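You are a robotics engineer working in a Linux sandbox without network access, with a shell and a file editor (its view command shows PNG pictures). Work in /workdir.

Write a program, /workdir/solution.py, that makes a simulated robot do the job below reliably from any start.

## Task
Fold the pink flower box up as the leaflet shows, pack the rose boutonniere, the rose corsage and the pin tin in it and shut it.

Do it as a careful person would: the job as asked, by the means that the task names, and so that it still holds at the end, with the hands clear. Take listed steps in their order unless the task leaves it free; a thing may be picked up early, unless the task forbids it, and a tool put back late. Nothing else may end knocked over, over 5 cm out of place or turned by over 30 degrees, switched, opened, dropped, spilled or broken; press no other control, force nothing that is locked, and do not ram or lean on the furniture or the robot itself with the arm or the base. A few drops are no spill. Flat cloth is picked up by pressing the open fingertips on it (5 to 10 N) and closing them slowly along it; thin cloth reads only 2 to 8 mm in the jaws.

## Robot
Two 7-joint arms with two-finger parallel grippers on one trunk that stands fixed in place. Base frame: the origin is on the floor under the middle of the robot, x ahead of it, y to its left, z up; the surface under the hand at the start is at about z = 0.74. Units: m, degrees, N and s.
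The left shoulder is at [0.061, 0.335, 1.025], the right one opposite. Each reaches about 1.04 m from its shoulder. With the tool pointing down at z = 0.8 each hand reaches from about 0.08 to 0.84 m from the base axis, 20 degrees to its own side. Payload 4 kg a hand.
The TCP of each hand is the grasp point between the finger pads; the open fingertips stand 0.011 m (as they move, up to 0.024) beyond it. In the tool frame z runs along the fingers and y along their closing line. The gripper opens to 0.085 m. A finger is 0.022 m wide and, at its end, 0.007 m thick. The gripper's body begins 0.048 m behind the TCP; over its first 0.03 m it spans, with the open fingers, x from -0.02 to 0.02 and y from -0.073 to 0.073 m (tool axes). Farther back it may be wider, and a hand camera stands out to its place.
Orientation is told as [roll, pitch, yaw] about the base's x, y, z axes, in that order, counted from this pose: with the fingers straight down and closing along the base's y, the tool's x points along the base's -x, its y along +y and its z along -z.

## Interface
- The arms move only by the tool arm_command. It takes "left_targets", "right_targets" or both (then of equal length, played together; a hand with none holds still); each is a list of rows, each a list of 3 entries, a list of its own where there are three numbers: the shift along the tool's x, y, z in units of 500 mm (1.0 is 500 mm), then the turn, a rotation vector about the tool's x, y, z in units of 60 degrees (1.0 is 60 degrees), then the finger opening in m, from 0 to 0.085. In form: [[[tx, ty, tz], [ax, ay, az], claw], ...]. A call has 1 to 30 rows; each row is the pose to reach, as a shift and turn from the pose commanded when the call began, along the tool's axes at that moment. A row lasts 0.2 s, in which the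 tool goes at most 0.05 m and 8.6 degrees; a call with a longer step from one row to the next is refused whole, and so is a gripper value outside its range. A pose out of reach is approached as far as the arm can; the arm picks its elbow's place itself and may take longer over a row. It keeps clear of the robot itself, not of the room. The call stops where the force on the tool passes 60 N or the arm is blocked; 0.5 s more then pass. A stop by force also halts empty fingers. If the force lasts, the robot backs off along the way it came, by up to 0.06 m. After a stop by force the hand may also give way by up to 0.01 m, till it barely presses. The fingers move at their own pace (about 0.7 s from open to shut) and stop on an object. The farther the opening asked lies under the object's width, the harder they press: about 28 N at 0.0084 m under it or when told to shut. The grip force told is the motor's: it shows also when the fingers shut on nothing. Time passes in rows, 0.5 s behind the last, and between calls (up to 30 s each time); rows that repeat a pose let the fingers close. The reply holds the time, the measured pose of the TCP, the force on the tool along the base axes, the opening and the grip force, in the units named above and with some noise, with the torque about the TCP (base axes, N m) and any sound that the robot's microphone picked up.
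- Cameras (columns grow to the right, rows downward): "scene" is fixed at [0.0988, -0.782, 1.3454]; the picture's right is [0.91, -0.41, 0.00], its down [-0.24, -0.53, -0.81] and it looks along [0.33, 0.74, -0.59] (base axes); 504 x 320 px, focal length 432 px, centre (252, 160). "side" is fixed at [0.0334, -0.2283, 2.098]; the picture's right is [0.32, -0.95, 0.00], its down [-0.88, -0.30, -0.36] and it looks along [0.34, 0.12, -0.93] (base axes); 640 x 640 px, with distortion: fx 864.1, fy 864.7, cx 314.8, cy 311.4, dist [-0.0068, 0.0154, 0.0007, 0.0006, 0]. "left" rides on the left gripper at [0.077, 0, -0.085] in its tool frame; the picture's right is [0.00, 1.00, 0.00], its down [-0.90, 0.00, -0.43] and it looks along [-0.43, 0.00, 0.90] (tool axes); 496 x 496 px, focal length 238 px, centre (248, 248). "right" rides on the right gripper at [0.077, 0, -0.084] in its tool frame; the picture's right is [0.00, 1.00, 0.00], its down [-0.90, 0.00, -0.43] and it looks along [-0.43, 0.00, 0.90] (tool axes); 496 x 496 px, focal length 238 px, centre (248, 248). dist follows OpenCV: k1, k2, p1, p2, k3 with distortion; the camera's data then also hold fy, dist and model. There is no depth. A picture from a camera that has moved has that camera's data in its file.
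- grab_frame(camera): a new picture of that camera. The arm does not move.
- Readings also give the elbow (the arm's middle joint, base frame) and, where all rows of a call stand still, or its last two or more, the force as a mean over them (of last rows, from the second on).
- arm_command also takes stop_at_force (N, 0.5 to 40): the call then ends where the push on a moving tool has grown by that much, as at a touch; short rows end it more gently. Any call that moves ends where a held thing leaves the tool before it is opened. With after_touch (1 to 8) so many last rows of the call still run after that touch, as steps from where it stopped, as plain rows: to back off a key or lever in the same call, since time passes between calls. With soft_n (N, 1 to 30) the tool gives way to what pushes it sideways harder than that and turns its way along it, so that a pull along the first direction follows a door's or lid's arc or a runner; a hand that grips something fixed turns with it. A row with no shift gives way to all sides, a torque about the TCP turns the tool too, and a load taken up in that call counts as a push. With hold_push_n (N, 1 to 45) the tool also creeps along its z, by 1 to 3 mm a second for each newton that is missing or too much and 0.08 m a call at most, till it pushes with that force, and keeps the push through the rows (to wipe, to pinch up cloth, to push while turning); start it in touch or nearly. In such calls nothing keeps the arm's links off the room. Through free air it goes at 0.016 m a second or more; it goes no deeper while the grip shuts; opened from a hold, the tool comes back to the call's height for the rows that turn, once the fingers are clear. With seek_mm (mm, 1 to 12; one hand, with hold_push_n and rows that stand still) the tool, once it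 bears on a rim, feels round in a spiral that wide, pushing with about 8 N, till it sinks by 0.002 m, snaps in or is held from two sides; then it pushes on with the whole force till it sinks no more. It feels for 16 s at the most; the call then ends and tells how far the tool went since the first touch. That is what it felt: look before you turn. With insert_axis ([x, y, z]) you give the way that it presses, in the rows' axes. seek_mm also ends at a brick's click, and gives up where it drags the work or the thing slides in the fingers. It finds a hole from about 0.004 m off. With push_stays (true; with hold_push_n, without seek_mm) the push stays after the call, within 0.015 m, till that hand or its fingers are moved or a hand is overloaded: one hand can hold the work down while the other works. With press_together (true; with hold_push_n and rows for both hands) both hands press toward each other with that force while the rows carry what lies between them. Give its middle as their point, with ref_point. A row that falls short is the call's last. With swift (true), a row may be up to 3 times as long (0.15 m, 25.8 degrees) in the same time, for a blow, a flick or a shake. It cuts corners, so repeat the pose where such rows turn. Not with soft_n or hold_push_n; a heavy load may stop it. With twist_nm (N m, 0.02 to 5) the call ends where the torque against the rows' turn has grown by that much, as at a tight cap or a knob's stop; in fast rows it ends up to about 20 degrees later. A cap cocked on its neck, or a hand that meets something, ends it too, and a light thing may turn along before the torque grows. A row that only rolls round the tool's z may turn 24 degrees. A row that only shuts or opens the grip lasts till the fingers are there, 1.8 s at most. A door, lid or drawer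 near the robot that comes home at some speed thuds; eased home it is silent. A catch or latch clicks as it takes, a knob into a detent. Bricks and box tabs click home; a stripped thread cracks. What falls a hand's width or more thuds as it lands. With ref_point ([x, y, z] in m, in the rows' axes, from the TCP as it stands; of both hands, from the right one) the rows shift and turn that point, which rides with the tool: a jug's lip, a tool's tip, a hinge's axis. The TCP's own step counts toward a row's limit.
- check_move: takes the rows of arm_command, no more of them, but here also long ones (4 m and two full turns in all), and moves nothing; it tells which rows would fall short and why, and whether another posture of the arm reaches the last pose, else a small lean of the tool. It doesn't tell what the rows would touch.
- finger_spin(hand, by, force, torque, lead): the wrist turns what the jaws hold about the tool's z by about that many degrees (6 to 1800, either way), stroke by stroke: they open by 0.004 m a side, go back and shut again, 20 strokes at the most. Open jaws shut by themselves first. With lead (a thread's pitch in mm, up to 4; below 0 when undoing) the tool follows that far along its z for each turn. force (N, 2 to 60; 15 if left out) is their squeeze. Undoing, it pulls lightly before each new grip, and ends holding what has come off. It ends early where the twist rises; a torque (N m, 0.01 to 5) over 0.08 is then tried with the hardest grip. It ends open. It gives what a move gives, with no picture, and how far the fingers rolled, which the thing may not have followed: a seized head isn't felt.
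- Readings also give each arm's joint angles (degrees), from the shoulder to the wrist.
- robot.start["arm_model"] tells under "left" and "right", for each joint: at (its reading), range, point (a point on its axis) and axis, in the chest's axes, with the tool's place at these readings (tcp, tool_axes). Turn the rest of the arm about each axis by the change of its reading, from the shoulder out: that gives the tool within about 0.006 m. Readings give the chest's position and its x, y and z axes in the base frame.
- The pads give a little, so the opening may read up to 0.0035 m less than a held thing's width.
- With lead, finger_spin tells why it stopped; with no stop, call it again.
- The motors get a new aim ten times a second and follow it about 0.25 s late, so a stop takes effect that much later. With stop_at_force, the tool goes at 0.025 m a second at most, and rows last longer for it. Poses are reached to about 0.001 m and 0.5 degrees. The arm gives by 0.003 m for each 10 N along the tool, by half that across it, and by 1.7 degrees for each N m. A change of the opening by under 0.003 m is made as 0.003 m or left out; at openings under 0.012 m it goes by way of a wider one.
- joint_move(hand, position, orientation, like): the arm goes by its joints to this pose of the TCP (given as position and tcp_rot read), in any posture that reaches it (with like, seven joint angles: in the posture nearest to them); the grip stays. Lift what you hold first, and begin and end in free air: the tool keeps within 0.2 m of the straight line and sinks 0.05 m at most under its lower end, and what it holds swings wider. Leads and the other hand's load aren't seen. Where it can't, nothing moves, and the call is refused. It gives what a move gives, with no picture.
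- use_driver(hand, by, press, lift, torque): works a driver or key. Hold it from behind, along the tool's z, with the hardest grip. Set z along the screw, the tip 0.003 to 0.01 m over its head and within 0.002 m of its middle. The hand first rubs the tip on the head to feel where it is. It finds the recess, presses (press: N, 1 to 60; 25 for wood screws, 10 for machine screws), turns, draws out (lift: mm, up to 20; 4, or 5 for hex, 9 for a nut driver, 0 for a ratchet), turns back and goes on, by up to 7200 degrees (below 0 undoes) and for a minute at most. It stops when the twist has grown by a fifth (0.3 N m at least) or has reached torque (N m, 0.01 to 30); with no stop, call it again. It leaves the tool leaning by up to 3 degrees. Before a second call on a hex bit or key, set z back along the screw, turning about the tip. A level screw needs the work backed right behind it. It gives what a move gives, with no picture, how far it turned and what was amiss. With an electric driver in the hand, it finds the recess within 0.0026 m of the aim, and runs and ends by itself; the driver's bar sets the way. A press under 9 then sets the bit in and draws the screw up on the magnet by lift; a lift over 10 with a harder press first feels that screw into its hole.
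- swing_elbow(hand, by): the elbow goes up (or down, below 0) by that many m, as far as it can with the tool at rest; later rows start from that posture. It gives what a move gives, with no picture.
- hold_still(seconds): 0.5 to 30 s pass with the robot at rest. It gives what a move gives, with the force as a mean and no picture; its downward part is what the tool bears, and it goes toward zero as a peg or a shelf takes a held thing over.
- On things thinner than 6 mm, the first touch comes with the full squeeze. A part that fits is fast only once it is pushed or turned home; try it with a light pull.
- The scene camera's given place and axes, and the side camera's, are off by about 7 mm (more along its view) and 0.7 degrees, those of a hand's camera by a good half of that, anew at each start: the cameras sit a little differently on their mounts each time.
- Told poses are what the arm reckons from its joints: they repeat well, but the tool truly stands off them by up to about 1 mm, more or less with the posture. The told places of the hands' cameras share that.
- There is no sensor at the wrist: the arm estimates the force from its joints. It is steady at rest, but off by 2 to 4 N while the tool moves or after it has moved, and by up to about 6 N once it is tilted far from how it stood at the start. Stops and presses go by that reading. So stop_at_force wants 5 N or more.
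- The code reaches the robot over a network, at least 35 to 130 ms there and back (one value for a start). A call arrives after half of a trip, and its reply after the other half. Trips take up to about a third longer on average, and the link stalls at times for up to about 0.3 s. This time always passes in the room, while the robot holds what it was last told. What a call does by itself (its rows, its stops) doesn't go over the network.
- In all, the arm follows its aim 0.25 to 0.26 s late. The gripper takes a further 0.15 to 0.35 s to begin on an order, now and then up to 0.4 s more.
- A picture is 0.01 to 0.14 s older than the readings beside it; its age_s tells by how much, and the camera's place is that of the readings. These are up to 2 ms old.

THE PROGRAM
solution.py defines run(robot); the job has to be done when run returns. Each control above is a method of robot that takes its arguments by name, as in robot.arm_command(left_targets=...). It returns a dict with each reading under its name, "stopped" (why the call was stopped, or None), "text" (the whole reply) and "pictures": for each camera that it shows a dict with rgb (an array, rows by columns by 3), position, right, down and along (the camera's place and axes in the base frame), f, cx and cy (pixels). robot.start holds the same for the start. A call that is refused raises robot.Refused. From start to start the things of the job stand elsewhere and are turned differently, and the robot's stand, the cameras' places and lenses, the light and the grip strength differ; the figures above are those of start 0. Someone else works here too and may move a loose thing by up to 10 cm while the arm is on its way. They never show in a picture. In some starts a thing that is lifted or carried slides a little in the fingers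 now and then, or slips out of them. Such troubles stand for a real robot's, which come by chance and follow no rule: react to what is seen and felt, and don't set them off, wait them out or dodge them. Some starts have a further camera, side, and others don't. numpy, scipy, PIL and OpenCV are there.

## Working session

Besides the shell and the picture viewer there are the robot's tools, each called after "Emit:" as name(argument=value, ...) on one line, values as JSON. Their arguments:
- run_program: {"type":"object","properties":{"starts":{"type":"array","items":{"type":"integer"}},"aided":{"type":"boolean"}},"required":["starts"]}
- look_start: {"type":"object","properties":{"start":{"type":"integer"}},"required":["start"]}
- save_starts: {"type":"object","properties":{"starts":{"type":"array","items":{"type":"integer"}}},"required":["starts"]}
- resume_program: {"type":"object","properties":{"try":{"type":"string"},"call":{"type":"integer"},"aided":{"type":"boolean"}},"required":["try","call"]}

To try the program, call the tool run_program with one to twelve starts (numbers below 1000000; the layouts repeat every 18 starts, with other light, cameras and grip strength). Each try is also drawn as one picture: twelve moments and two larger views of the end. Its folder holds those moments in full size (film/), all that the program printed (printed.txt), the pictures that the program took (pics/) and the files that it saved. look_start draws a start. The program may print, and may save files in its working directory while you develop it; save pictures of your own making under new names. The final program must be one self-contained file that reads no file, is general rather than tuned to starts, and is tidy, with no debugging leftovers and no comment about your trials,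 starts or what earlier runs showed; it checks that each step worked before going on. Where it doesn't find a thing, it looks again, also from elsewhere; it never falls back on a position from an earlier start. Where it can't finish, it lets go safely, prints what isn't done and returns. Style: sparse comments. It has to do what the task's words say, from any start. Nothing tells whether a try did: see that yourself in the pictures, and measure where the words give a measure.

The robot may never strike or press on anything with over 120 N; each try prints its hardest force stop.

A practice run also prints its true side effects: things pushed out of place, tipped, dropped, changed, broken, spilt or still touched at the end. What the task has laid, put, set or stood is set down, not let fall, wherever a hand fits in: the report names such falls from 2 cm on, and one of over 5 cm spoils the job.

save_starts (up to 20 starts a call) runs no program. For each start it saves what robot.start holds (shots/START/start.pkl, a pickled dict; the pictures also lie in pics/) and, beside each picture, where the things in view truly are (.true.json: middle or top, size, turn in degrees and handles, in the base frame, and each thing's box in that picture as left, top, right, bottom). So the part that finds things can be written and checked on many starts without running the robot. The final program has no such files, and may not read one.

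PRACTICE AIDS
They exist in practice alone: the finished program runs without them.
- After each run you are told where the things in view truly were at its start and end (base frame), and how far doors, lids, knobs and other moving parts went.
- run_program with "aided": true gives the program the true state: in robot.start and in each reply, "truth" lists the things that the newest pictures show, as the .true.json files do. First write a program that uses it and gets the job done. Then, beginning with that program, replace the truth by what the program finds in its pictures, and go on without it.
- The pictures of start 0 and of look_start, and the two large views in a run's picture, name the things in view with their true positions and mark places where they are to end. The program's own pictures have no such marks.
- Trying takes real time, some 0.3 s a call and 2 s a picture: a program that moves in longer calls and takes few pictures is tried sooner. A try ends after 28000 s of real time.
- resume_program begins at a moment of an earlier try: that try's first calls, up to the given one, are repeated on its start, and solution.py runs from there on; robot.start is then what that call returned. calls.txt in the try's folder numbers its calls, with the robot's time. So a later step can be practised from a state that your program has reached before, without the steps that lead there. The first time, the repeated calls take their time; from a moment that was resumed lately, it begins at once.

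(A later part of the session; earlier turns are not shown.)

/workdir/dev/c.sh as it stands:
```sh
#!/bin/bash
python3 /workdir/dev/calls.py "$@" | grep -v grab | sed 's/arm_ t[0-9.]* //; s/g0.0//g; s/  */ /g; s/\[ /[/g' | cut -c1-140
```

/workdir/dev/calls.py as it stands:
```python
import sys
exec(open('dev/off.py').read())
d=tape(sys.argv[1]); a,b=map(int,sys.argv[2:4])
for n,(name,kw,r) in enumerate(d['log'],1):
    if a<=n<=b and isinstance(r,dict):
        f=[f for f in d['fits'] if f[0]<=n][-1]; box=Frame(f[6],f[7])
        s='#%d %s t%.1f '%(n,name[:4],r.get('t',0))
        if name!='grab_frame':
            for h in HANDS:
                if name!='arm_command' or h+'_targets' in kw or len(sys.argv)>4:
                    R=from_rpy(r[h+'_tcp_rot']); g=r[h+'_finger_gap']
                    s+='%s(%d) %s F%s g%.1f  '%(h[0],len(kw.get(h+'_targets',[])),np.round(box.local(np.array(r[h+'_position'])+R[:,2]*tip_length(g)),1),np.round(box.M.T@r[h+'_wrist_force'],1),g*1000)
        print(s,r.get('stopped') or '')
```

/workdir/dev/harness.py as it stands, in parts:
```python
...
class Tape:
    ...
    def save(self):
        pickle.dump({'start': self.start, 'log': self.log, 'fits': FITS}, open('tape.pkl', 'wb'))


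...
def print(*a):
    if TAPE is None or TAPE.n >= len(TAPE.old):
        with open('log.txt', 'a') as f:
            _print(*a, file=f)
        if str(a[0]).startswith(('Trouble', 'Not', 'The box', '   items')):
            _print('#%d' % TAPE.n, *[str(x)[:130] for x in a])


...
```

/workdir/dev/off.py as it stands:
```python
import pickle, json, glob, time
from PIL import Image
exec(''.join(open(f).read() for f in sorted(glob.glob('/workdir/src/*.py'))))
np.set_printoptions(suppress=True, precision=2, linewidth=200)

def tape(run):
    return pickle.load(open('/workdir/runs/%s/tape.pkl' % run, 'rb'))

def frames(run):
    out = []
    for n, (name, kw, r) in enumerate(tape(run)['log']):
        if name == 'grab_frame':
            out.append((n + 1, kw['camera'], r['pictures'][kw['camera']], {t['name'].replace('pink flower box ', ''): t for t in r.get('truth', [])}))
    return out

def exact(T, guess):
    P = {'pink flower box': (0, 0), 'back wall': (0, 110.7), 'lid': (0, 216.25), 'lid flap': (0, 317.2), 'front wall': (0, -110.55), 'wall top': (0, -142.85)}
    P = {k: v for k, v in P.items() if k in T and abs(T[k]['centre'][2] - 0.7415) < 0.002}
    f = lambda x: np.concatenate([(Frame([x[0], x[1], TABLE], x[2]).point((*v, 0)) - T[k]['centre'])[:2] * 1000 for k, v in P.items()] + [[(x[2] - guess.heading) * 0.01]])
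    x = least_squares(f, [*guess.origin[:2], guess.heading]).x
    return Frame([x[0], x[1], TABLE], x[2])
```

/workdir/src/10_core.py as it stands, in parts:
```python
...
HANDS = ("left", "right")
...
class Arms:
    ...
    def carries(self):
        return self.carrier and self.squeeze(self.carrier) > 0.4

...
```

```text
truly, parts that move: pink flower box left front ear turns from 90 (shut) to 0 (open) degrees: -0 at the start, -70.2 to 144 on the way, 89.6 at the end; pink flower box lid flap turns from 90 (shut) to 0 (open) degrees: 0 at the start, 0 to 119.2 on the way, 88 at the end; pink flower box left side turns from 90 (shut) to 0 (open) degrees: -0 at the start, -0 to 158.6 on the way, 89.3 at the end; pink flower box lid turns from 90 (shut) to 0 (open) degrees: 0 at the start, -0.3 to 91.8 on the way, 91.8 at the end; pink flower box front wall turns from 90 (shut) to 0 (open) degrees: -0 at the start, -0 to 90.4 on the way, 89.6 at the end; pink flower box right lid wing turns from 90 (shut) to 0 (open) degrees: 0 at the start, 0 to 156.9 on the way, 92.5 at the end; pink flower box wall top turns from 90 (shut) to 0 (open) degrees: -0 at the start, -0 to 98.2 on the way, 81.5 at the end; pink flower box inner wall turns from 90 (shut) to 0 (open) degrees: -0 at the start, -0 to 108.6 on the way, 97.7 at the end
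#438    items
#523    items
#562    items
#588    items
#588 The box is folded, packed and shut.

start 258: the program ran to its end; ended at 1118 s after 644 calls; force stops 0; side effects: none; picture: runs/090_start258/film.png
truly, at the start (base frame, m): pink flower box middle [0.377, -0.125, 0.741], turned 19.0 degrees; rose boutonniere middle [0.381, -0.398, 0.753], turned -16.0 degrees; pink flower box inside top [0.377, -0.123, 0.743], turned 19.0 degrees; rose corsage middle [0.657, 0.313, 0.755], turned 104.0 degrees; pin tin middle [0.47, -0.344, 0.75], turned 8.0 degrees; pink flower box inner wall middle [0.433, -0.29, 0.741], turned to -0.0 degrees (shut 90.0, open 0.0); pink flower box wall top middle [0.423, -0.26, 0.741], turned to -0.0 degrees (shut 90.0, open 0.0); pink flower box front wall middle [0.412, -0.23, 0.741], turned to -0.0 degrees (shut 90.0, open 0.0); pink flower box right front ear middle [0.521, -0.19, 0.741], turned to -0.0 degrees (shut 90.0, open 0.0); pink flower box left front ear middle [0.302, -0.263, 0.741], turned to -0.0 degrees (shut 90.0, open 0.0); flower box leaflet middle [0.721, -0.059, 0.873], turned -75.0 degrees; pink flower box right back ear middle [0.452, 0.014, 0.741], turned to 0.0 degrees (shut 90.0, open 0.0); pink flower box right side middle [0.487, -0.088, 0.741], turned to -0.0 degrees (shut 90.0, open 0.0); pink flower box right lid wing middle [0.406, 0.117, 0.741], turned to 0.0 degrees (shut 90.0, open 0.0); pink flower box left side middle [0.268, -0.161, 0.741], turned to -0.0 degrees (shut 90.0, open 0.0); pink flower box back wall middle [0.342, -0.02, 0.741], turned to -0.0 degrees (shut 90.0, open 0.0)
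truly, at the end (base frame, m): pink flower box middle [0.374, -0.016, 0.741], turned -5.0 degrees; rose boutonniere middle [0.392, -0.017, 0.756], turned -4.0 degrees; rose corsage middle [0.37, -0.058, 0.758], turned 0.0 degrees; pin tin middle [0.378, 0.035, 0.753], turned 129.0 degrees; pink flower box wall top middle [0.367, -0.094, 0.8], turned to 81.4 degrees (shut 90.0, open 0.0); pink flower box right front ear middle [0.424, -0.099, 0.771], turned to 89.6 degrees (shut 90.0, open 0.0); pink flower box front wall middle [0.367, -0.097, 0.771], turned to 89.6 degrees (shut 90.0, open 0.0); pink flower box back wall middle [0.381, 0.067, 0.771], turned to 87.8 degrees (shut 90.0, open 0.0); pink flower box lid flap middle [0.368, -0.086, 0.776], turned to 88.0 degrees (shut 90.0, open 0.0); pink flower box inner wall middle [0.368, -0.09, 0.772], turned to 97.8 degrees (shut 90.0, open 0.0); pink flower box right back ear middle [0.438, 0.057, 0.771], turned to 89.5 degrees (shut 90.0, open 0.0); pink flower box left back ear middle [0.324, 0.067, 0.771], turned to 89.5 degrees (shut 90.0, open 0.0); pink flower box left front ear middle [0.31, -0.089, 0.771], turned to 89.6 degrees (shut 90.0, open 0.0)
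truly, parts that move: pink flower box inner wall turns from 90 (shut) to 0 (open) degrees: -0 at the start, -0 to 108.6 on the way, 97.8 at the end; pink flower box wall top turns from 90 (shut) to 0 (open) degrees: -0 at the start, -0 to 98.2 on the way, 81.4 at the end; pink flower box front wall turns from 90 (shut) to 0 (open) degrees: -0 at the start, -0 to 90.4 on the way, 89.6 at the end; pink flower box right front ear turns from 90 (shut) to 0 (open) degrees: -0 at the start, -68.7 to 144 on the way, 89.6 at the end; pink flower box left front ear turns from 90 (shut) to 0 (open) degrees: -0 at the start, -74.1 to 145.9 on the way, 89.6 at the end; pink flower box right back ear turns from 90 (shut) to 0 (open) degrees: 0 at the start, -68.6 to 144.3 on the way, 89.5 at the end; pink flower box right side turns from 90 (shut) to 0 (open) degrees: -0 at the start, -0 to 158.1 on the way, 89.5 at the end; pink flower box right lid wing turns from 90 (shut) to 0 (open) degrees: 0 at the start, 0 to 156.3 on the way, 91.9 at the end
#498    items
#583    items
#619    items
#644    items
#644 The box is folded, packed and shut.

start 259: the program ran to its end; ended at 998 s after 588 calls; force stops 0; side effects: none; picture: runs/090_start259/film.png
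truly, at the start (base frame, m): pink flower box middle [0.395, -0.09, 0.741], turned -32.0 degrees; rose boutonniere middle [0.52, -0.277, 0.753], turned -27.0 degrees; pink flower box inside top [0.396, -0.089, 0.743], turned -32.0 degrees; rose corsage middle [0.495, 0.359, 0.755], turned 99.0 degrees; pin tin middle [0.37, -0.368, 0.75], turned -1.0 degrees; pink flower box back wall middle [0.453, 0.004, 0.741], turned to -0.0 degrees (shut 90.0, open 0.0); pink flower box lid middle [0.509, 0.093, 0.741], turned to 0.0 degrees (shut 90.0, open 0.0); pink flower box left back ear middle [0.354, 0.062, 0.741], turned to 0.0 degrees (shut 90.0, open 0.0); pink flower box left lid wing middle [0.423, 0.151, 0.741], turned to 0.0 degrees (shut 90.0, open 0.0); pink flower box right lid wing middle [0.6, 0.04, 0.741], turned to 0.0 degrees (shut 90.0, open 0.0); pink flower box right back ear middle [0.55, -0.06, 0.741], turned to 0.0 degrees (shut 90.0, open 0.0); pink flower box right front ear middle [0.435, -0.243, 0.741], turned to -0.0 degrees (shut 90.0, open 0.0); pink flower box lid flap middle [0.563, 0.178, 0.741], turned to 0.0 degrees (shut 90.0, open 0.0); pink flower box left side middle [0.297, -0.029, 0.741], turned to -0.0 degrees (shut 90.0, open 0.0); pink flower box right side middle [0.493, -0.152, 0.741], turned to -0.0 degrees (shut 90.0, open 0.0); pink flower box inner wall middle [0.302, -0.239, 0.741], turned to -0.0 degrees (shut 90.0, open 0.0)
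truly, at the end (base frame, m): pink flower box middle [0.423, -0.041, 0.741], turned 4.0 degrees; rose boutonniere middle [0.442, -0.038, 0.756], turned 4.0 degrees; pink flower box inside top [0.423, -0.039, 0.743], turned 4.0 degrees; rose corsage middle [0.426, -0.08, 0.758], turned 9.0 degrees; pin tin middle [0.42, 0.009, 0.753], turned 120.0 degrees; pink flower box wall top middle [0.429, -0.119, 0.8], turned to 81.7 degrees (shut 90.0, open 0.0); pink flower box front wall middle [0.43, -0.123, 0.771], turned to 89.6 degrees (shut 90.0, open 0.0); pink flower box left front ear middle [0.372, -0.124, 0.771], turned to 89.6 degrees (shut 90.0, open 0.0); pink flower box lid flap middle [0.429, -0.111, 0.776], turned to 88.0 degrees (shut 90.0, open 0.0); pink flower box back wall middle [0.417, 0.041, 0.771], turned to 87.8 degrees (shut 90.0, open 0.0); pink flower box inner wall middle [0.429, -0.116, 0.772], turned to 97.5 degrees (shut 90.0, open 0.0); pink flower box right back ear middle [0.475, 0.042, 0.771], turned to 89.5 degrees (shut 90.0, open 0.0); pink flower box right front ear middle [0.487, -0.115, 0.771], turned to 89.6 degrees (shut 90.0, open 0.0); pink flower box left back ear middle [0.36, 0.033, 0.771], turned to 89.5 degrees (shut 90.0, open 0.0); pink flower box lid middle [0.423, -0.034, 0.8], turned to 91.8 degrees (shut 90.0, open 0.0)
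truly, parts that move: pink flower box back wall turns from 90 (shut) to 0 (open) degrees: -0 at the start, -0 to 90.4 on the way, 87.8 at the end; pink flower box lid turns from 90 (shut) to 0 (open) degrees: 0 at the start, -0.2 to 91.8 on the way, 91.8 at the end; pink flower box left back ear turns from 90 (shut) to 0 (open) degrees: 0 at the start, -74.5 to 144.1 on the way, 89.5 at the end; pink flower box left lid wing turns from 90 (shut) to 0 (open) degrees: 0 at the start, 0 to 156.8 on the way, 92.2 at the end; pink flower box right lid wing turns from 90 (shut) to 0 (open) degrees: 0 at the start, 0 to 155.6 on the way, 91.4 at the end; pink flower box right back ear turns from 90 (shut) to 0 (open) degrees: 0 at the start, -68.3 to 143.4 on the way, 89.5 at the end; pink flower box right front ear turns from 90 (shut) to 0 (open) degrees: -0 at the start, -68.4 to 146.4 on the way, 89.6 at the end; pink flower box lid flap turns from 90 (shut) to 0 (open) degrees: 0 at the start, 0 to 116.7 on the way, 88 at the end
#439    items
#522    items
#561    items
#588    items
#588 The box is folded, packed and shut.

start 260: the program ran to its end; ended at 1071 s after 630 calls; force stops 0; side effects: none; picture: runs/090_start260/film.png
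truly, at the start (base frame, m): pink flower box middle [0.411, -0.052, 0.741], turned 0.0 degrees; rose boutonniere middle [0.519, -0.305, 0.753], turned 22.0 degrees; pink flower box inside top [0.411, -0.05, 0.743], turned 0.0 degrees; rose corsage middle [0.341, 0.386, 0.755], turned -78.0 degrees; pin tin middle [0.298, -0.32, 0.75], turned -146.0 degrees; pink flower box right lid wing middle [0.514, 0.169, 0.741], turned to 0.0 degrees (shut 90.0, open 0.0); flower box leaflet middle [0.691, 0.012, 0.873], turned -81.0 degrees; pink flower box right back ear middle [0.526, 0.057, 0.741], turned to 0.0 degrees (shut 90.0, open 0.0); pink flower box lid middle [0.409, 0.165, 0.741], turned to 0.0 degrees (shut 90.0, open 0.0); pink flower box back wall middle [0.41, 0.059, 0.741], turned to -0.0 degrees (shut 90.0, open 0.0); pink flower box lid flap middle [0.409, 0.265, 0.741], turned to 0.0 degrees (shut 90.0, open 0.0); pink flower box right side middle [0.527, -0.051, 0.741], turned to -0.0 degrees (shut 90.0, open 0.0); pink flower box inner wall middle [0.412, -0.227, 0.741], turned to -0.0 degrees (shut 90.0, open 0.0); pink flower box left lid wing middle [0.305, 0.167, 0.741], turned to 0.0 degrees (shut 90.0, open 0.0); pink flower box right front ear middle [0.527, -0.158, 0.741], turned to -0.0 degrees (shut 90.0, open 0.0); pink flower box wall top middle [0.412, -0.195, 0.741], turned to -0.0 degrees (shut 90.0, open 0.0)
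truly, at the end (base frame, m): pink flower box middle [0.396, -0.045, 0.741], turned 4.0 degrees; rose boutonniere middle [0.415, -0.043, 0.756], turned 4.0 degrees; pink flower box inside top [0.396, -0.043, 0.743], turned 4.0 degrees; rose corsage middle [0.4, -0.085, 0.758], turned -171.0 degrees; pin tin middle [0.394, 0.008, 0.753], turned -24.0 degrees; pink flower box wall top middle [0.402, -0.123, 0.8], turned to 81.1 degrees (shut 90.0, open 0.0); pink flower box front wall middle [0.402, -0.126, 0.771], turned to 89.6 degrees (shut 90.0, open 0.0); pink flower box back wall middle [0.391, 0.038, 0.771], turned to 87.8 degrees (shut 90.0, open 0.0); pink flower box right back ear middle [0.448, 0.038, 0.771], turned to 89.5 degrees (shut 90.0, open 0.0); pink flower box lid flap middle [0.401, -0.115, 0.776], turned to 87.9 degrees (shut 90.0, open 0.0); pink flower box inner wall middle [0.402, -0.119, 0.772], turned to 98.2 degrees (shut 90.0, open 0.0); pink flower box right front ear middle [0.459, -0.119, 0.771], turned to 89.6 degrees (shut 90.0, open 0.0); pink flower box left front ear middle [0.345, -0.127, 0.771], turned to 89.6 degrees (shut 90.0, open 0.0); pink flower box left back ear middle [0.334, 0.03, 0.771], turned to 89.5 degrees (shut 90.0, open 0.0); pink flower box lid middle [0.396, -0.037, 0.8], turned to 91.8 degrees (shut 90.0, open 0.0)
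truly, parts that move: pink flower box right lid wing turns from 90 (shut) to 0 (open) degrees: 0 at the start, 0 to 156.2 on the way, 91.9 at the end; pink flower box right back ear turns from 90 (shut) to 0 (open) degrees: 0 at the start, -70.8 to 144.6 on the way, 89.5 at the end; pink flower box lid turns from 90 (shut) to 0 (open) degrees: 0 at the start, -0.4 to 91.8 on the way, 91.8 at the end; pink flower box back wall turns from 90 (shut) to 0 (open) degrees: -0 at the start, -0 to 90.4 on the way, 87.8 at the end; pink flower box lid flap turns from 90 (shut) to 0 (open) degrees: 0 at the start, 0 to 117.9 on the way, 87.9 at the end; pink flower box right side turns from 90 (shut) to 0 (open) degrees: -0 at the start, -0 to 158.8 on the way, 89.7 at the end; pink flower box inner wall turns from 90 (shut) to 0 (open) degrees: -0 at the start, -0 to 112.6 on the way, 98.2 at the end; pink flower box left lid wing turns from 90 (shut) to 0 (open) degrees: 0 at the start, 0 to 157 on the way, 92.3 at the end
#217 Trouble in locking the front wall: the card hasn't stayed as it was folded
#479    items
#566    items
#605    items
#630    items
#630 The box is folded, packed and shut.

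start 261: the program ran to its end; ended at 986 s after 581 calls; force stops 0; side effects: none; picture: runs/090_start261/film.png
truly, at the start (base frame, m): pink flower box middle [0.34, -0.201, 0.741], turned -13.0 degrees; rose boutonniere middle [0.49, -0.493, 0.753], turned -27.0 degrees; pink flower box inside top [0.34, -0.2, 0.743], turned -13.0 degrees; rose corsage middle [0.322, 0.243, 0.755], turned 139.0 degrees; pin tin middle [0.587, -0.463, 0.75], turned 84.0 degrees; pink flower box lid middle [0.39, 0.009, 0.741], turned to 0.0 degrees (shut 90.0, open 0.0); pink flower box back wall middle [0.365, -0.094, 0.741], turned to -0.0 degrees (shut 90.0, open 0.0); pink flower box inner wall middle [0.3, -0.372, 0.741], turned to -0.0 degrees (shut 90.0, open 0.0); pink flower box left lid wing middle [0.289, 0.036, 0.741], turned to 0.0 degrees (shut 90.0, open 0.0); pink flower box right lid wing middle [0.492, -0.012, 0.741], turned to 0.0 degrees (shut 90.0, open 0.0); pink flower box left back ear middle [0.252, -0.07, 0.741], turned to 0.0 degrees (shut 90.0, open 0.0); pink flower box wall top middle [0.307, -0.341, 0.741], turned to -0.0 degrees (shut 90.0, open 0.0); pink flower box right back ear middle [0.477, -0.123, 0.741], turned to 0.0 degrees (shut 90.0, open 0.0); pink flower box lid flap middle [0.413, 0.107, 0.741], turned to 0.0 degrees (shut 90.0, open 0.0); pink flower box right front ear middle [0.428, -0.333, 0.741], turned to -0.0 degrees (shut 90.0, open 0.0); pink flower box front wall middle [0.315, -0.309, 0.741], turned to -0.0 degrees (shut 90.0, open 0.0)
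truly, at the end (base frame, m): pink flower box middle [0.392, -0.091, 0.741], turned -8.0 degrees; rose boutonniere middle [0.412, -0.094, 0.756], turned -7.0 degrees; pink flower box inside top [0.392, -0.089, 0.743], turned -8.0 degrees; rose corsage middle [0.384, -0.134, 0.758], turned 0.0 degrees; pin tin middle [0.401, -0.043, 0.753], turned -156.0 degrees; pink flower box wall top middle [0.381, -0.169, 0.8], turned to 81.6 degrees (shut 90.0, open 0.0); pink flower box right front ear middle [0.437, -0.177, 0.771], turned to 89.6 degrees (shut 90.0, open 0.0); pink flower box front wall middle [0.38, -0.172, 0.771], turned to 89.6 degrees (shut 90.0, open 0.0); pink flower box lid flap middle [0.382, -0.161, 0.776], turned to 88.0 degrees (shut 90.0, open 0.0); pink flower box inner wall middle [0.381, -0.165, 0.772], turned to 97.6 degrees (shut 90.0, open 0.0); pink flower box back wall middle [0.404, -0.009, 0.771], turned to 87.8 degrees (shut 90.0, open 0.0); pink flower box left back ear middle [0.347, -0.005, 0.77], turned to 89.5 degrees (shut 90.0, open 0.0); pink flower box left front ear middle [0.324, -0.161, 0.77], turned to 89.6 degrees (shut 90.0, open 0.0); pink flower box right back ear middle [0.46, -0.022, 0.771], turned to 89.5 degrees (shut 90.0, open 0.0)
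truly, parts that move: pink flower box lid turns from 90 (shut) to 0 (open) degrees: 0 at the start, -0.4 to 91.8 on the way, 91.8 at the end; pink flower box back wall turns from 90 (shut) to 0 (open) degrees: -0 at the start, -0.1 to 90.4 on the way, 87.8 at the end; pink flower box inner wall turns from 90 (shut) to 0 (open) degrees: -0 at the start, -0 to 109.9 on the way, 97.6 at the end; pink flower box left lid wing turns from 90 (shut) to 0 (open) degrees: 0 at the start, 0 to 155.8 on the way, 91.6 at the end; pink flower box right lid wing turns from 90 (shut) to 0 (open) degrees: 0 at the start, 0 to 156.5 on the way, 91.8 at the end; pink flower box left back ear turns from 90 (shut) to 0 (open) degrees: 0 at the start, -74.4 to 147.5 on the way, 89.5 at the end; pink flower box wall top turns from 90 (shut) to 0 (open) degrees: -0 at the start, -0 to 98.1 on the way, 81.6 at the end; pink flower box right back ear turns from 90 (shut) to 0 (open) degrees: 0 at the start, -70.1 to 145.1 on the way, 89.5 at the end
#426    items
#519    items
#555    items
#581    items
#581 The box is folded, packed and shut.

start 262: the program ran to its end; ended at 992 s after 593 calls; force stops 0; side effects: none; picture: runs/090_start262/film.png
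truly, at the start (base frame, m): pink flower box middle [0.511, -0.169, 0.741], turned -22.0 degrees; rose boutonniere middle [0.711, -0.424, 0.753], turned 2.0 degrees; pink flower box inside top [0.512, -0.168, 0.743], turned -22.0 degrees; rose corsage middle [0.557, 0.231, 0.755], turned 80.0 degrees; pin tin middle [0.562, -0.546, 0.75], turned -27.0 degrees; pink flower box lid middle [0.59, 0.032, 0.741], turned to 0.0 degrees (shut 90.0, open 0.0); pink flower box left lid wing middle [0.494, 0.073, 0.741], turned to 0.0 degrees (shut 90.0, open 0.0); pink flower box back wall middle [0.552, -0.066, 0.741], turned to -0.0 degrees (shut 90.0, open 0.0); pink flower box left back ear middle [0.443, -0.027, 0.741], turned to 0.0 degrees (shut 90.0, open 0.0); pink flower box lid flap middle [0.627, 0.126, 0.741], turned to 0.0 degrees (shut 90.0, open 0.0); pink flower box right lid wing middle [0.689, -0.003, 0.741], turned to 0.0 degrees (shut 90.0, open 0.0); pink flower box inner wall middle [0.447, -0.332, 0.741], turned to -0.0 degrees (shut 90.0, open 0.0); pink flower box right back ear middle [0.658, -0.112, 0.741], turned to 0.0 degrees (shut 90.0, open 0.0); pink flower box wall top middle [0.458, -0.302, 0.741], turned to -0.0 degrees (shut 90.0, open 0.0); pink flower box left side middle [0.403, -0.127, 0.741], turned to -0.0 degrees (shut 90.0, open 0.0); pink flower box right front ear middle [0.579, -0.312, 0.741], turned to -0.0 degrees (shut 90.0, open 0.0)
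truly, at the end (base frame, m): pink flower box middle [0.469, -0.154, 0.741], turned 4.0 degrees; rose boutonniere middle [0.486, -0.153, 0.756], turned 4.0 degrees; pink flower box inside top [0.469, -0.153, 0.743], turned 4.0 degrees; rose corsage middle [0.471, -0.195, 0.758], turned 8.0 degrees; pin tin middle [0.465, -0.106, 0.753], turned 93.0 degrees; pink flower box wall top middle [0.475, -0.233, 0.8], turned to 81.1 degrees (shut 90.0, open 0.0); pink flower box left front ear middle [0.417, -0.237, 0.771], turned to 89.6 degrees (shut 90.0, open 0.0); pink flower box front wall middle [0.475, -0.236, 0.771], turned to 89.6 degrees (shut 90.0, open 0.0); pink flower box lid flap middle [0.474, -0.224, 0.776], turned to 88.0 degrees (shut 90.0, open 0.0); pink flower box inner wall middle [0.474, -0.229, 0.772], turned to 98.1 degrees (shut 90.0, open 0.0); pink flower box right front ear middle [0.532, -0.229, 0.771], turned to 89.6 degrees (shut 90.0, open 0.0); pink flower box lid middle [0.469, -0.147, 0.8], turned to 91.8 degrees (shut 90.0, open 0.0); pink flower box left lid wing middle [0.388, -0.157, 0.778], turned to 92.0 degrees (shut 90.0, open 0.0); pink flower box left side middle [0.383, -0.16, 0.771], turned to 89.3 degrees (shut 90.0, open 0.0); pink flower box right lid wing middle [0.551, -0.145, 0.778], turned to 90.0 degrees (shut 90.0, open 0.0)
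truly, parts that move: pink flower box lid turns from 90 (shut) to 0 (open) degrees: 0 at the start, -0.3 to 91.8 on the way, 91.8 at the end; pink flower box left lid wing turns from 90 (shut) to 0 (open) degrees: 0 at the start, 0 to 156.5 on the way, 92 at the end; pink flower box back wall turns from 90 (shut) to 0 (open) degrees: -0 at the start, -0 to 90.4 on the way, 87.8 at the end; pink flower box left back ear turns from 90 (shut) to 0 (open) degrees: 0 at the start, -74.3 to 143.3 on the way, 89.5 at the end; pink flower box lid flap turns from 90 (shut) to 0 (open) degrees: 0 at the start, 0 to 117.4 on the way, 88 at the end; pink flower box right lid wing turns from 90 (shut) to 0 (open) degrees: 0 at the start, 0 to 153.1 on the way, 90 at the end; pink flower box inner wall turns from 90 (shut) to 0 (open) degrees: -0 at the start, -0 to 110.3 on the way, 98.1 at the end; pink flower box right back ear turns from 90 (shut) to 0 (open) degrees: 0 at the start, -68.6 to 142.7 on the way, 89.5 at the end
#450    items
#533    items
#568    items
#593    items
#593 The box is folded, packed and shut.

start 268: the program ran to its end; ended at 1084 s after 616 calls; force stops 0; side effects: none; picture: runs/090_start268/film.png
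truly, at the start (base frame, m): pink flower box middle [0.527, 0.233, 0.741], turned 153.0 degrees; rose boutonniere middle [0.594, -0.199, 0.753], turned 19.0 degrees; pink flower box inside top [0.527, 0.232, 0.743], turned 153.0 degrees; rose corsage middle [0.446, 0.52, 0.755], turned -28.0 degrees; pin tin middle [0.499, -0.212, 0.75], turned 31.0 degrees; pink flower box left lid wing middle [0.521, -0.01, 0.741], turned to 0.0 degrees (shut 90.0, open 0.0); pink flower box right front ear middle [0.473, 0.382, 0.741], turned to -0.0 degrees (shut 90.0, open 0.0); pink flower box lid flap middle [0.384, -0.05, 0.741], turned to 0.0 degrees (shut 90.0, open 0.0); pink flower box wall top middle [0.592, 0.361, 0.741], turned to -0.0 degrees (shut 90.0, open 0.0); pink flower box front wall middle [0.577, 0.332, 0.741], turned to -0.0 degrees (shut 90.0, open 0.0); pink flower box inner wall middle [0.606, 0.39, 0.741], turned to -0.0 degrees (shut 90.0, open 0.0); pink flower box right side middle [0.424, 0.286, 0.741], turned to -0.0 degrees (shut 90.0, open 0.0); pink flower box lid middle [0.43, 0.04, 0.741], turned to 0.0 degrees (shut 90.0, open 0.0); pink flower box left back ear middle [0.582, 0.085, 0.741], turned to 0.0 degrees (shut 90.0, open 0.0); pink flower box back wall middle [0.477, 0.135, 0.741], turned to -0.0 degrees (shut 90.0, open 0.0); pink flower box right back ear middle [0.376, 0.19, 0.741], turned to 0.0 degrees (shut 90.0, open 0.0)
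truly, at the end (base frame, m): pink flower box middle [0.475, 0.196, 0.741], turned 174.0 degrees; rose boutonniere middle [0.492, 0.192, 0.756], turned -6.0 degrees; pink flower box inside top [0.475, 0.194, 0.743], turned 174.0 degrees; rose corsage middle [0.479, 0.234, 0.758], turned 170.0 degrees; pin tin middle [0.47, 0.151, 0.753], turned 150.0 degrees; pink flower box wall top middle [0.484, 0.274, 0.8], turned to 81.2 degrees (shut 90.0, open 0.0); pink flower box lid flap middle [0.483, 0.266, 0.776], turned to 88.0 degrees (shut 90.0, open 0.0); pink flower box front wall middle [0.484, 0.277, 0.771], turned to 89.6 degrees (shut 90.0, open 0.0); pink flower box inner wall middle [0.484, 0.27, 0.772], turned to 98.0 degrees (shut 90.0, open 0.0); pink flower box lid middle [0.475, 0.189, 0.8], turned to 91.8 degrees (shut 90.0, open 0.0); pink flower box left front ear middle [0.541, 0.268, 0.771], turned to 89.6 degrees (shut 90.0, open 0.0); pink flower box right lid wing middle [0.394, 0.201, 0.778], turned to 92.0 degrees (shut 90.0, open 0.0); pink flower box right side middle [0.389, 0.206, 0.771], turned to 89.5 degrees (shut 90.0, open 0.0); pink flower box left lid wing middle [0.556, 0.184, 0.778], turned to 91.6 degrees (shut 90.0, open 0.0); pink flower box left side middle [0.562, 0.187, 0.771], turned to 89.3 degrees (shut 90.0, open 0.0)
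truly, parts that move: pink flower box left lid wing turns from 90 (shut) to 0 (open) degrees: 0 at the start, 0 to 156 on the way, 91.6 at the end; pink flower box right front ear turns from 90 (shut) to 0 (open) degrees: -0 at the start, -74.6 to 145.4 on the way, 89.6 at the end; pink flower box lid flap turns from 90 (shut) to 0 (open) degrees: 0 at the start, 0 to 115.6 on the way, 88 at the end; pink flower box wall top turns from 90 (shut) to 0 (open) degrees: -0 at the start, -0 to 98.2 on the way, 81.2 at the end; pink flower box front wall turns from 90 (shut) to 0 (open) degrees: -0 at the start, -0 to 90.5 on the way, 89.6 at the end; pink flower box inner wall turns from 90 (shut) to 0 (open) degrees: -0 at the start, -0 to 108.7 on the way, 98 at the end; pink flower box right side turns from 90 (shut) to 0 (open) degrees: -0 at the start, -0 to 159.9 on the way, 89.5 at the end; pink flower box lid turns from 90 (shut) to 0 (open) degrees: 0 at the start, -0.2 to 91.8 on the way, 91.8 at the end
#466    items
#556    items
#591    items
#616    items
#616 The box is folded, packed and shut.
```

```bash
cd /workdir && sed -n '/locking the front/,/creasing/p' runs/090_start260/log.txt | cut -c1-170; grep -h -A12 "locking the front" runs/090_start2*/log.txt | grep " out " | awk '{printf "%s ",$3} END{print ""}'; python3 - <<'E'
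exec(open('/workdir/dev/off.py').read())
import os
for run in sorted(os.listdir('runs')):
    if run[:3]!='090': continue
    t=tape(run); L=open('/workdir/runs/%s/log.txt'%run).read().split('\n')
    marks=[(int(l.split()[0][1:]),l.split(None,2)[2]) for l in L if l.startswith('#') and ' t=' in l]
    out=[]
    for (a,name),(b,_) in zip(marks,marks[1:]):
        if 'rose' not in name: continue
        groups=[];cur=[];claw=None
        for nm,kw,r in t['log'][a:b]:
            if nm=='hold_still': cur.append(r)
            else:
                if cur: groups.append((claw,cur,hand)); cur=[]
                for h in HANDS:
                    if nm=='arm_command' and kw.get(h+'_targets') and kw[h+'_targets'][-1][2]>0: claw=kw[h+'_targets'][-1][2]*1000; hand=h
        out.append(' '.join('c%.1f:%.1f/%.1f'%(c,g[-1][h+'_finger_gap']*1000,np.mean([r[h+'_grasp_force'] for r in g])) for c,g,h in groups[-3:]))
    print(run,' || '.join(out))
E
```

```text
#193 t=352 locking the front wall
  #214 out 3876/4806 | T 
  #217 out 1692/2719 | T 
Trouble in locking the front wall: the card hasn't stayed as it was folded
  #226 fit2 0.83 [ 0.396 -0.038] 94.3 front=48 inner=42 s-=92 s+=94 | T 
  #231 fit2 0.90 [ 0.395 -0.041] 94.0 front=52 inner=62 s-=93 s+=93 | T 
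  #236 fit1 0.90 [ 0.395 -0.041] 94.1 front=52 inner=62 s-=94 s+=93 | T 
  #250 heard: click, click
  #253 out 0/4890 | T 
  #256 out 0/2745 | T 
#256 t=470 creasing the back wall
0/4508 0/2447 0/11323 0/8502 0/3242 0/95 0/5218 0/2983 0/12782 0/9452 0/3686 0/4932 0/2843 0/11810 0/8890 0/3488 0/129 0/5051 0/2867 0/12178 0/9184 0/3561 0/105 0/4994 0/2688 0/11752 0/8939 0/3447 0/106 0/5321 0/3041 0/12751 0/9446 0/3769 0/117 0/4685 0/2573 0/11120 0/8487 0/3289 0/127 0/5056 0/2881 0/11993 0/9012 0/3565 0/122 3876/4806 1692/2719 0/4890 0/2745 0/12228 0/9211 0/4367 0/2365 0/10612 0/8195 0/3128 0/116 0/5061 0/2807 0/12432 0/9371 0/3573 0/91 0/4547 0/2418 0/11351 0/8557 0/3270 0/87 
090_start252 c11.2:11.6/0.5 c10.9:11.2/1.4 c10.9:11.2/1.1 || c49.7:50.4/1.1 c49.4:50.0/1.6 c49.4:50.0/1.6
090_start253 c10.9:11.5/0.2 c10.6:11.1/2.0 c10.6:11.1/1.8 || c49.7:50.3/0.8 c49.4:50.0/1.6 c49.4:50.0/1.5
090_start254 c10.9:11.1/0.5 c10.6:11.1/2.4 c10.6:11.1/2.4 || c50.6:51.2/0.1 c50.3:50.4/1.2 c50.3:50.4/0.6
090_start255 c10.9:11.6/0.5 c10.6:11.2/1.9 c10.6:11.2/2.4 || c49.7:50.3/0.7 c49.4:50.0/1.5 c49.4:50.0/1.3
090_start256 c10.9:11.6/0.4 c10.6:11.2/1.6 c10.6:11.2/1.7 || c50.0:50.8/0.7 c49.7:50.3/1.2 c49.7:50.3/1.1
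090_start257 c10.9:11.5/0.6 c10.6:11.3/2.0 c10.6:11.3/1.7 || c50.0:50.4/0.8 c49.7:49.9/1.2 c49.7:49.9/0.8
090_start258 c10.3:11.2/0.9 c10.0:10.8/1.8 c10.0:10.8/1.9 || c50.0:50.4/1.1 c49.7:50.4/1.2 c49.7:50.4/1.0
090_start259 c10.9:11.5/0.2 c10.6:11.2/1.7 c10.6:11.2/1.8 || c50.0:50.9/0.7 c49.7:50.6/1.2 c49.7:50.6/1.4
090_start260 c10.9:11.6/0.5 c10.6:11.2/2.1 c10.6:11.2/2.2 || c50.0:50.8/0.6 c49.7:50.4/1.4 c49.7:50.0/1.4
090_start261 c11.5:12.0/0.1 c11.2:11.2/1.3 c11.2:11.2/1.1 || c49.7:50.4/0.7 c49.4:50.0/1.4 c49.4:50.0/1.0
090_start262 c10.9:11.5/0.3 c10.6:11.3/2.2 c10.6:11.3/2.1 || c50.0:50.8/0.6 c49.7:50.4/1.5 c49.7:50.4/1.2
090_start268 c11.2:11.6/0.2 c10.9:11.1/1.3 c10.9:11.1/1.4 || c49.7:50.8/0.7 c49.4:50.5/1.2 c49.4:50.5/1.0
```

View /workdir/runs/090_start260/film.png

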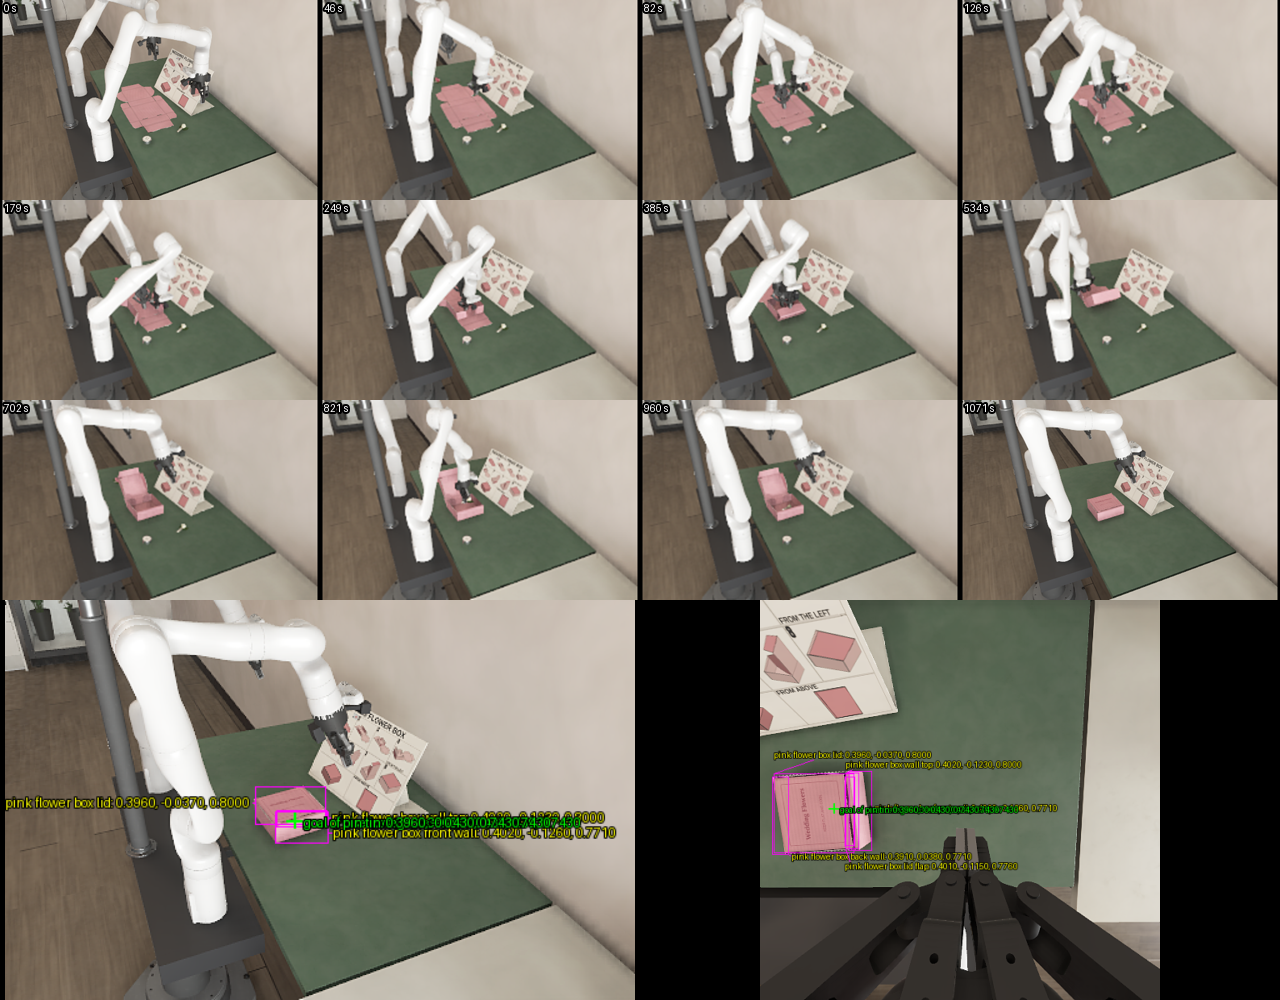

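```bash
cd /workdir && dev/c.sh 090_start260 195 213; echo; dev/c.sh 090_start260 238 252; python3 - <<'E'
exec(open('/workdir/dev/off.py').read())
import os
E=[]
for run in sorted(os.listdir('runs')):
    if run[:3]!='090': continue
    t=tape(run); cur=[]
    for nm,kw,r in t['log'][330:]:
        if nm=='hold_still': cur.append(r)
        else:
            if len(cur)==4 and (claw>51.5 or 13<claw<30): E.append(np.mean([r[hand+'_grasp_force'] for r in cur]))
            cur=[]
            for h in HANDS:
                if nm=='arm_command' and kw.get(h+'_targets') and kw[h+'_targets'][-1][2]>0: claw=kw[h+'_targets'][-1][2]*1000; hand=h
print(len(E),np.mean(E),np.std(E),np.sort(E)[-6:])
E
```

```text
#195 r(17) [-0.2 -174.2 125. ] F[0.7 0.2 0.1] 
#196 r(12) [-0.1 -160. 67.2] F[2.2 -0.2 2.1] g40.4 
#197 r(15) [-0.1 -75.3 62.3] F[4. -3.6 1.2] g40.8 
#198 r(15) [0.1 -63.7 34.5] F[-0.7 0.3 6.4] g40.8 
#199 r(6) [0.4 -65. 23.8] F[-0.3 0.2 4.8] g36.0 
#200 r(5) [0. -68.1 13.1] F[-0. 1.2 4. ] g30.4 
#201 r(4) [-0.1 -71.7 12.2] F[-0.6 4.3 5.1] g24.8 
#202 r(4) [0.1 -76.4 12.8] F[-2.1 4.1 5.1] g16.0 
#203 r(4) [0.3 -79.9 12.7] F[-1.5 8.1 2.6] g9.2 
#204 r(5) [-0.2 -73.1 11.7] F[-2. 0. 1.] g30.4 
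#205 r(3) [0.6 -73.2 90.5] F[-1.2 0.5 1.2] g30.4 
#206 r(6) [0. -72.8 88.6] F[-1.2 0.1 1.5] 
#207 r(16) [-0.6 -78. 65.7] F[0.3 0.1 1.9] 
#208 r(4) [0.3 -78. 62.5] F[-0.5 -0.1 8.6] 
#209 r(3) [0.2 -77.9 62.2] F[-0.5 -1.3 12.8] 
#210 r(4) [0.4 -77.5 61.4] F[-2.7 -0.5 24.1] 
#211 r(3) [0.4 -77.3 61.3] F[0.7 0.5 22.8] 
#212 r(2) [-2.7 -79.3 90.1] F[-0.9 2.2 0. ] 
#213 r(4) [-3.1 -79.2 200. ] F[-0.4 -0.9 1. ] 

#238 r(12) [-0.3 -159.3 67.3] F[0.9 -1.1 1.9] g40.4 
#239 r(15) [-0.2 -74. 62.2] F[3. -2.9 -0.9] g40.4 
#240 r(15) [-0.3 -64.2 33.1] F[0.7 -2. 2.7] g40.8 
#241 r(6) [-0.5 -65.1 23.1] F[0.7 0.3 2. ] g37.2 
#242 r(5) [0. -68.3 11.5] F[-0.8 0.6 2.6] g30.4 
#243 r(4) [-0.2 -72.3 9.8] F[-0.4 1.8 2. ] g21.6 
#244 r(4) [-0.3 -75.7 10.3] F[-0.4 5.6 1.4] g13.2 
#245 r(4) [0.4 -79.9 11. ] F[0.3 8.6 1.3] g9.2 
#246 r(5) [-0.7 -72.7 11.9] F[-1. -0.9 1. ] g30.0 
#247 r(3) [-0.1 -72.5 90.4] F[-1. 0.5 0.7] g30.0 
#248 r(6) [-0.4 -72.7 89.4] F[-1.4 0.1 1.3] 
#249 r(16) [-0.4 -77.5 66.1] F[-0.3 0.4 2.7] 
#250 r(4) [-0.3 -77. 61.7] F[-2.6 0.6 7.9] 
#251 r(1) [0.2 -78. 90.3] F[-0.8 -0.1 0.5] 
#252 r(4) [0.2 -77.4 200.9] F[-0.4 0.3 0.1] 
108 0.05717592592592592 0.02614306391395867 [0.1  0.1  0.1  0.12 0.12 0.12]
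```

```bash
cd /workdir && sed -i 's/self.squeeze(self.carrier) > 0.4/self.squeeze(self.carrier) > 0.25/' src/10_core.py && grep -n "0.25" src/10_core.py; ls pics | head; ls runs | head -5; ls runs/001*/pics | head -20; ls /tmp/*.png | head -40
```

```text
197:        return self.carrier and self.squeeze(self.carrier) > 0.25
items4.png
items5.png
items6.png
002_start0
003_start0
004_start0
005_start0
006_start0
/tmp/030_start14.png
/tmp/030_start16.png
/tmp/a.png
/tmp/b.png
/tmp/m0.png
/tmp/m1.pngls: cannot access 'runs/001*/pics': No such file or directory
```

```bash
cd /workdir && ls runs/002_start0 runs/002_start0/pics runs/003_start0/pics | head -50; python3 - <<'E'
from PIL import Image
import glob
fs=sorted(glob.glob('/workdir/runs/002_start0/pics/*.png'))
ims=[Image.open(f).convert('RGB').resize((250,250)) for f in fs[:16]]
W=Image.new('RGB',(1000,250*((len(ims)+3)//4)))
for i,im in enumerate(ims): W.paste(im,(250*(i%4),250*(i//4)))
W.save('/tmp/b.png')
E
```

```text
runs/002_start0:
blank1.png
blank2.png
blank3.png
calls.txt
film
film.png
leaf1.png
leaf2.png
leaf3.png
pics
printed.txt
solution.py

runs/002_start0/pics:
000_left.json
000_left.png
000_right.json
000_right.png
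000_scene.json
000_scene.png
000_side.json
000_side.png
002_right.json
002_right.png
005_right.json
005_right.png
007_right.json
007_right.png
010_right.json
010_right.png
012_right.json
012_right.png
015_right.json
015_right.png

runs/003_start0/pics:
000_left.json
000_left.png
000_right.json
000_right.png
000_scene.json
000_scene.png
000_side.json
000_side.png
003_left.json
003_left.png
006_left.json
006_left.png
008_left.json
```

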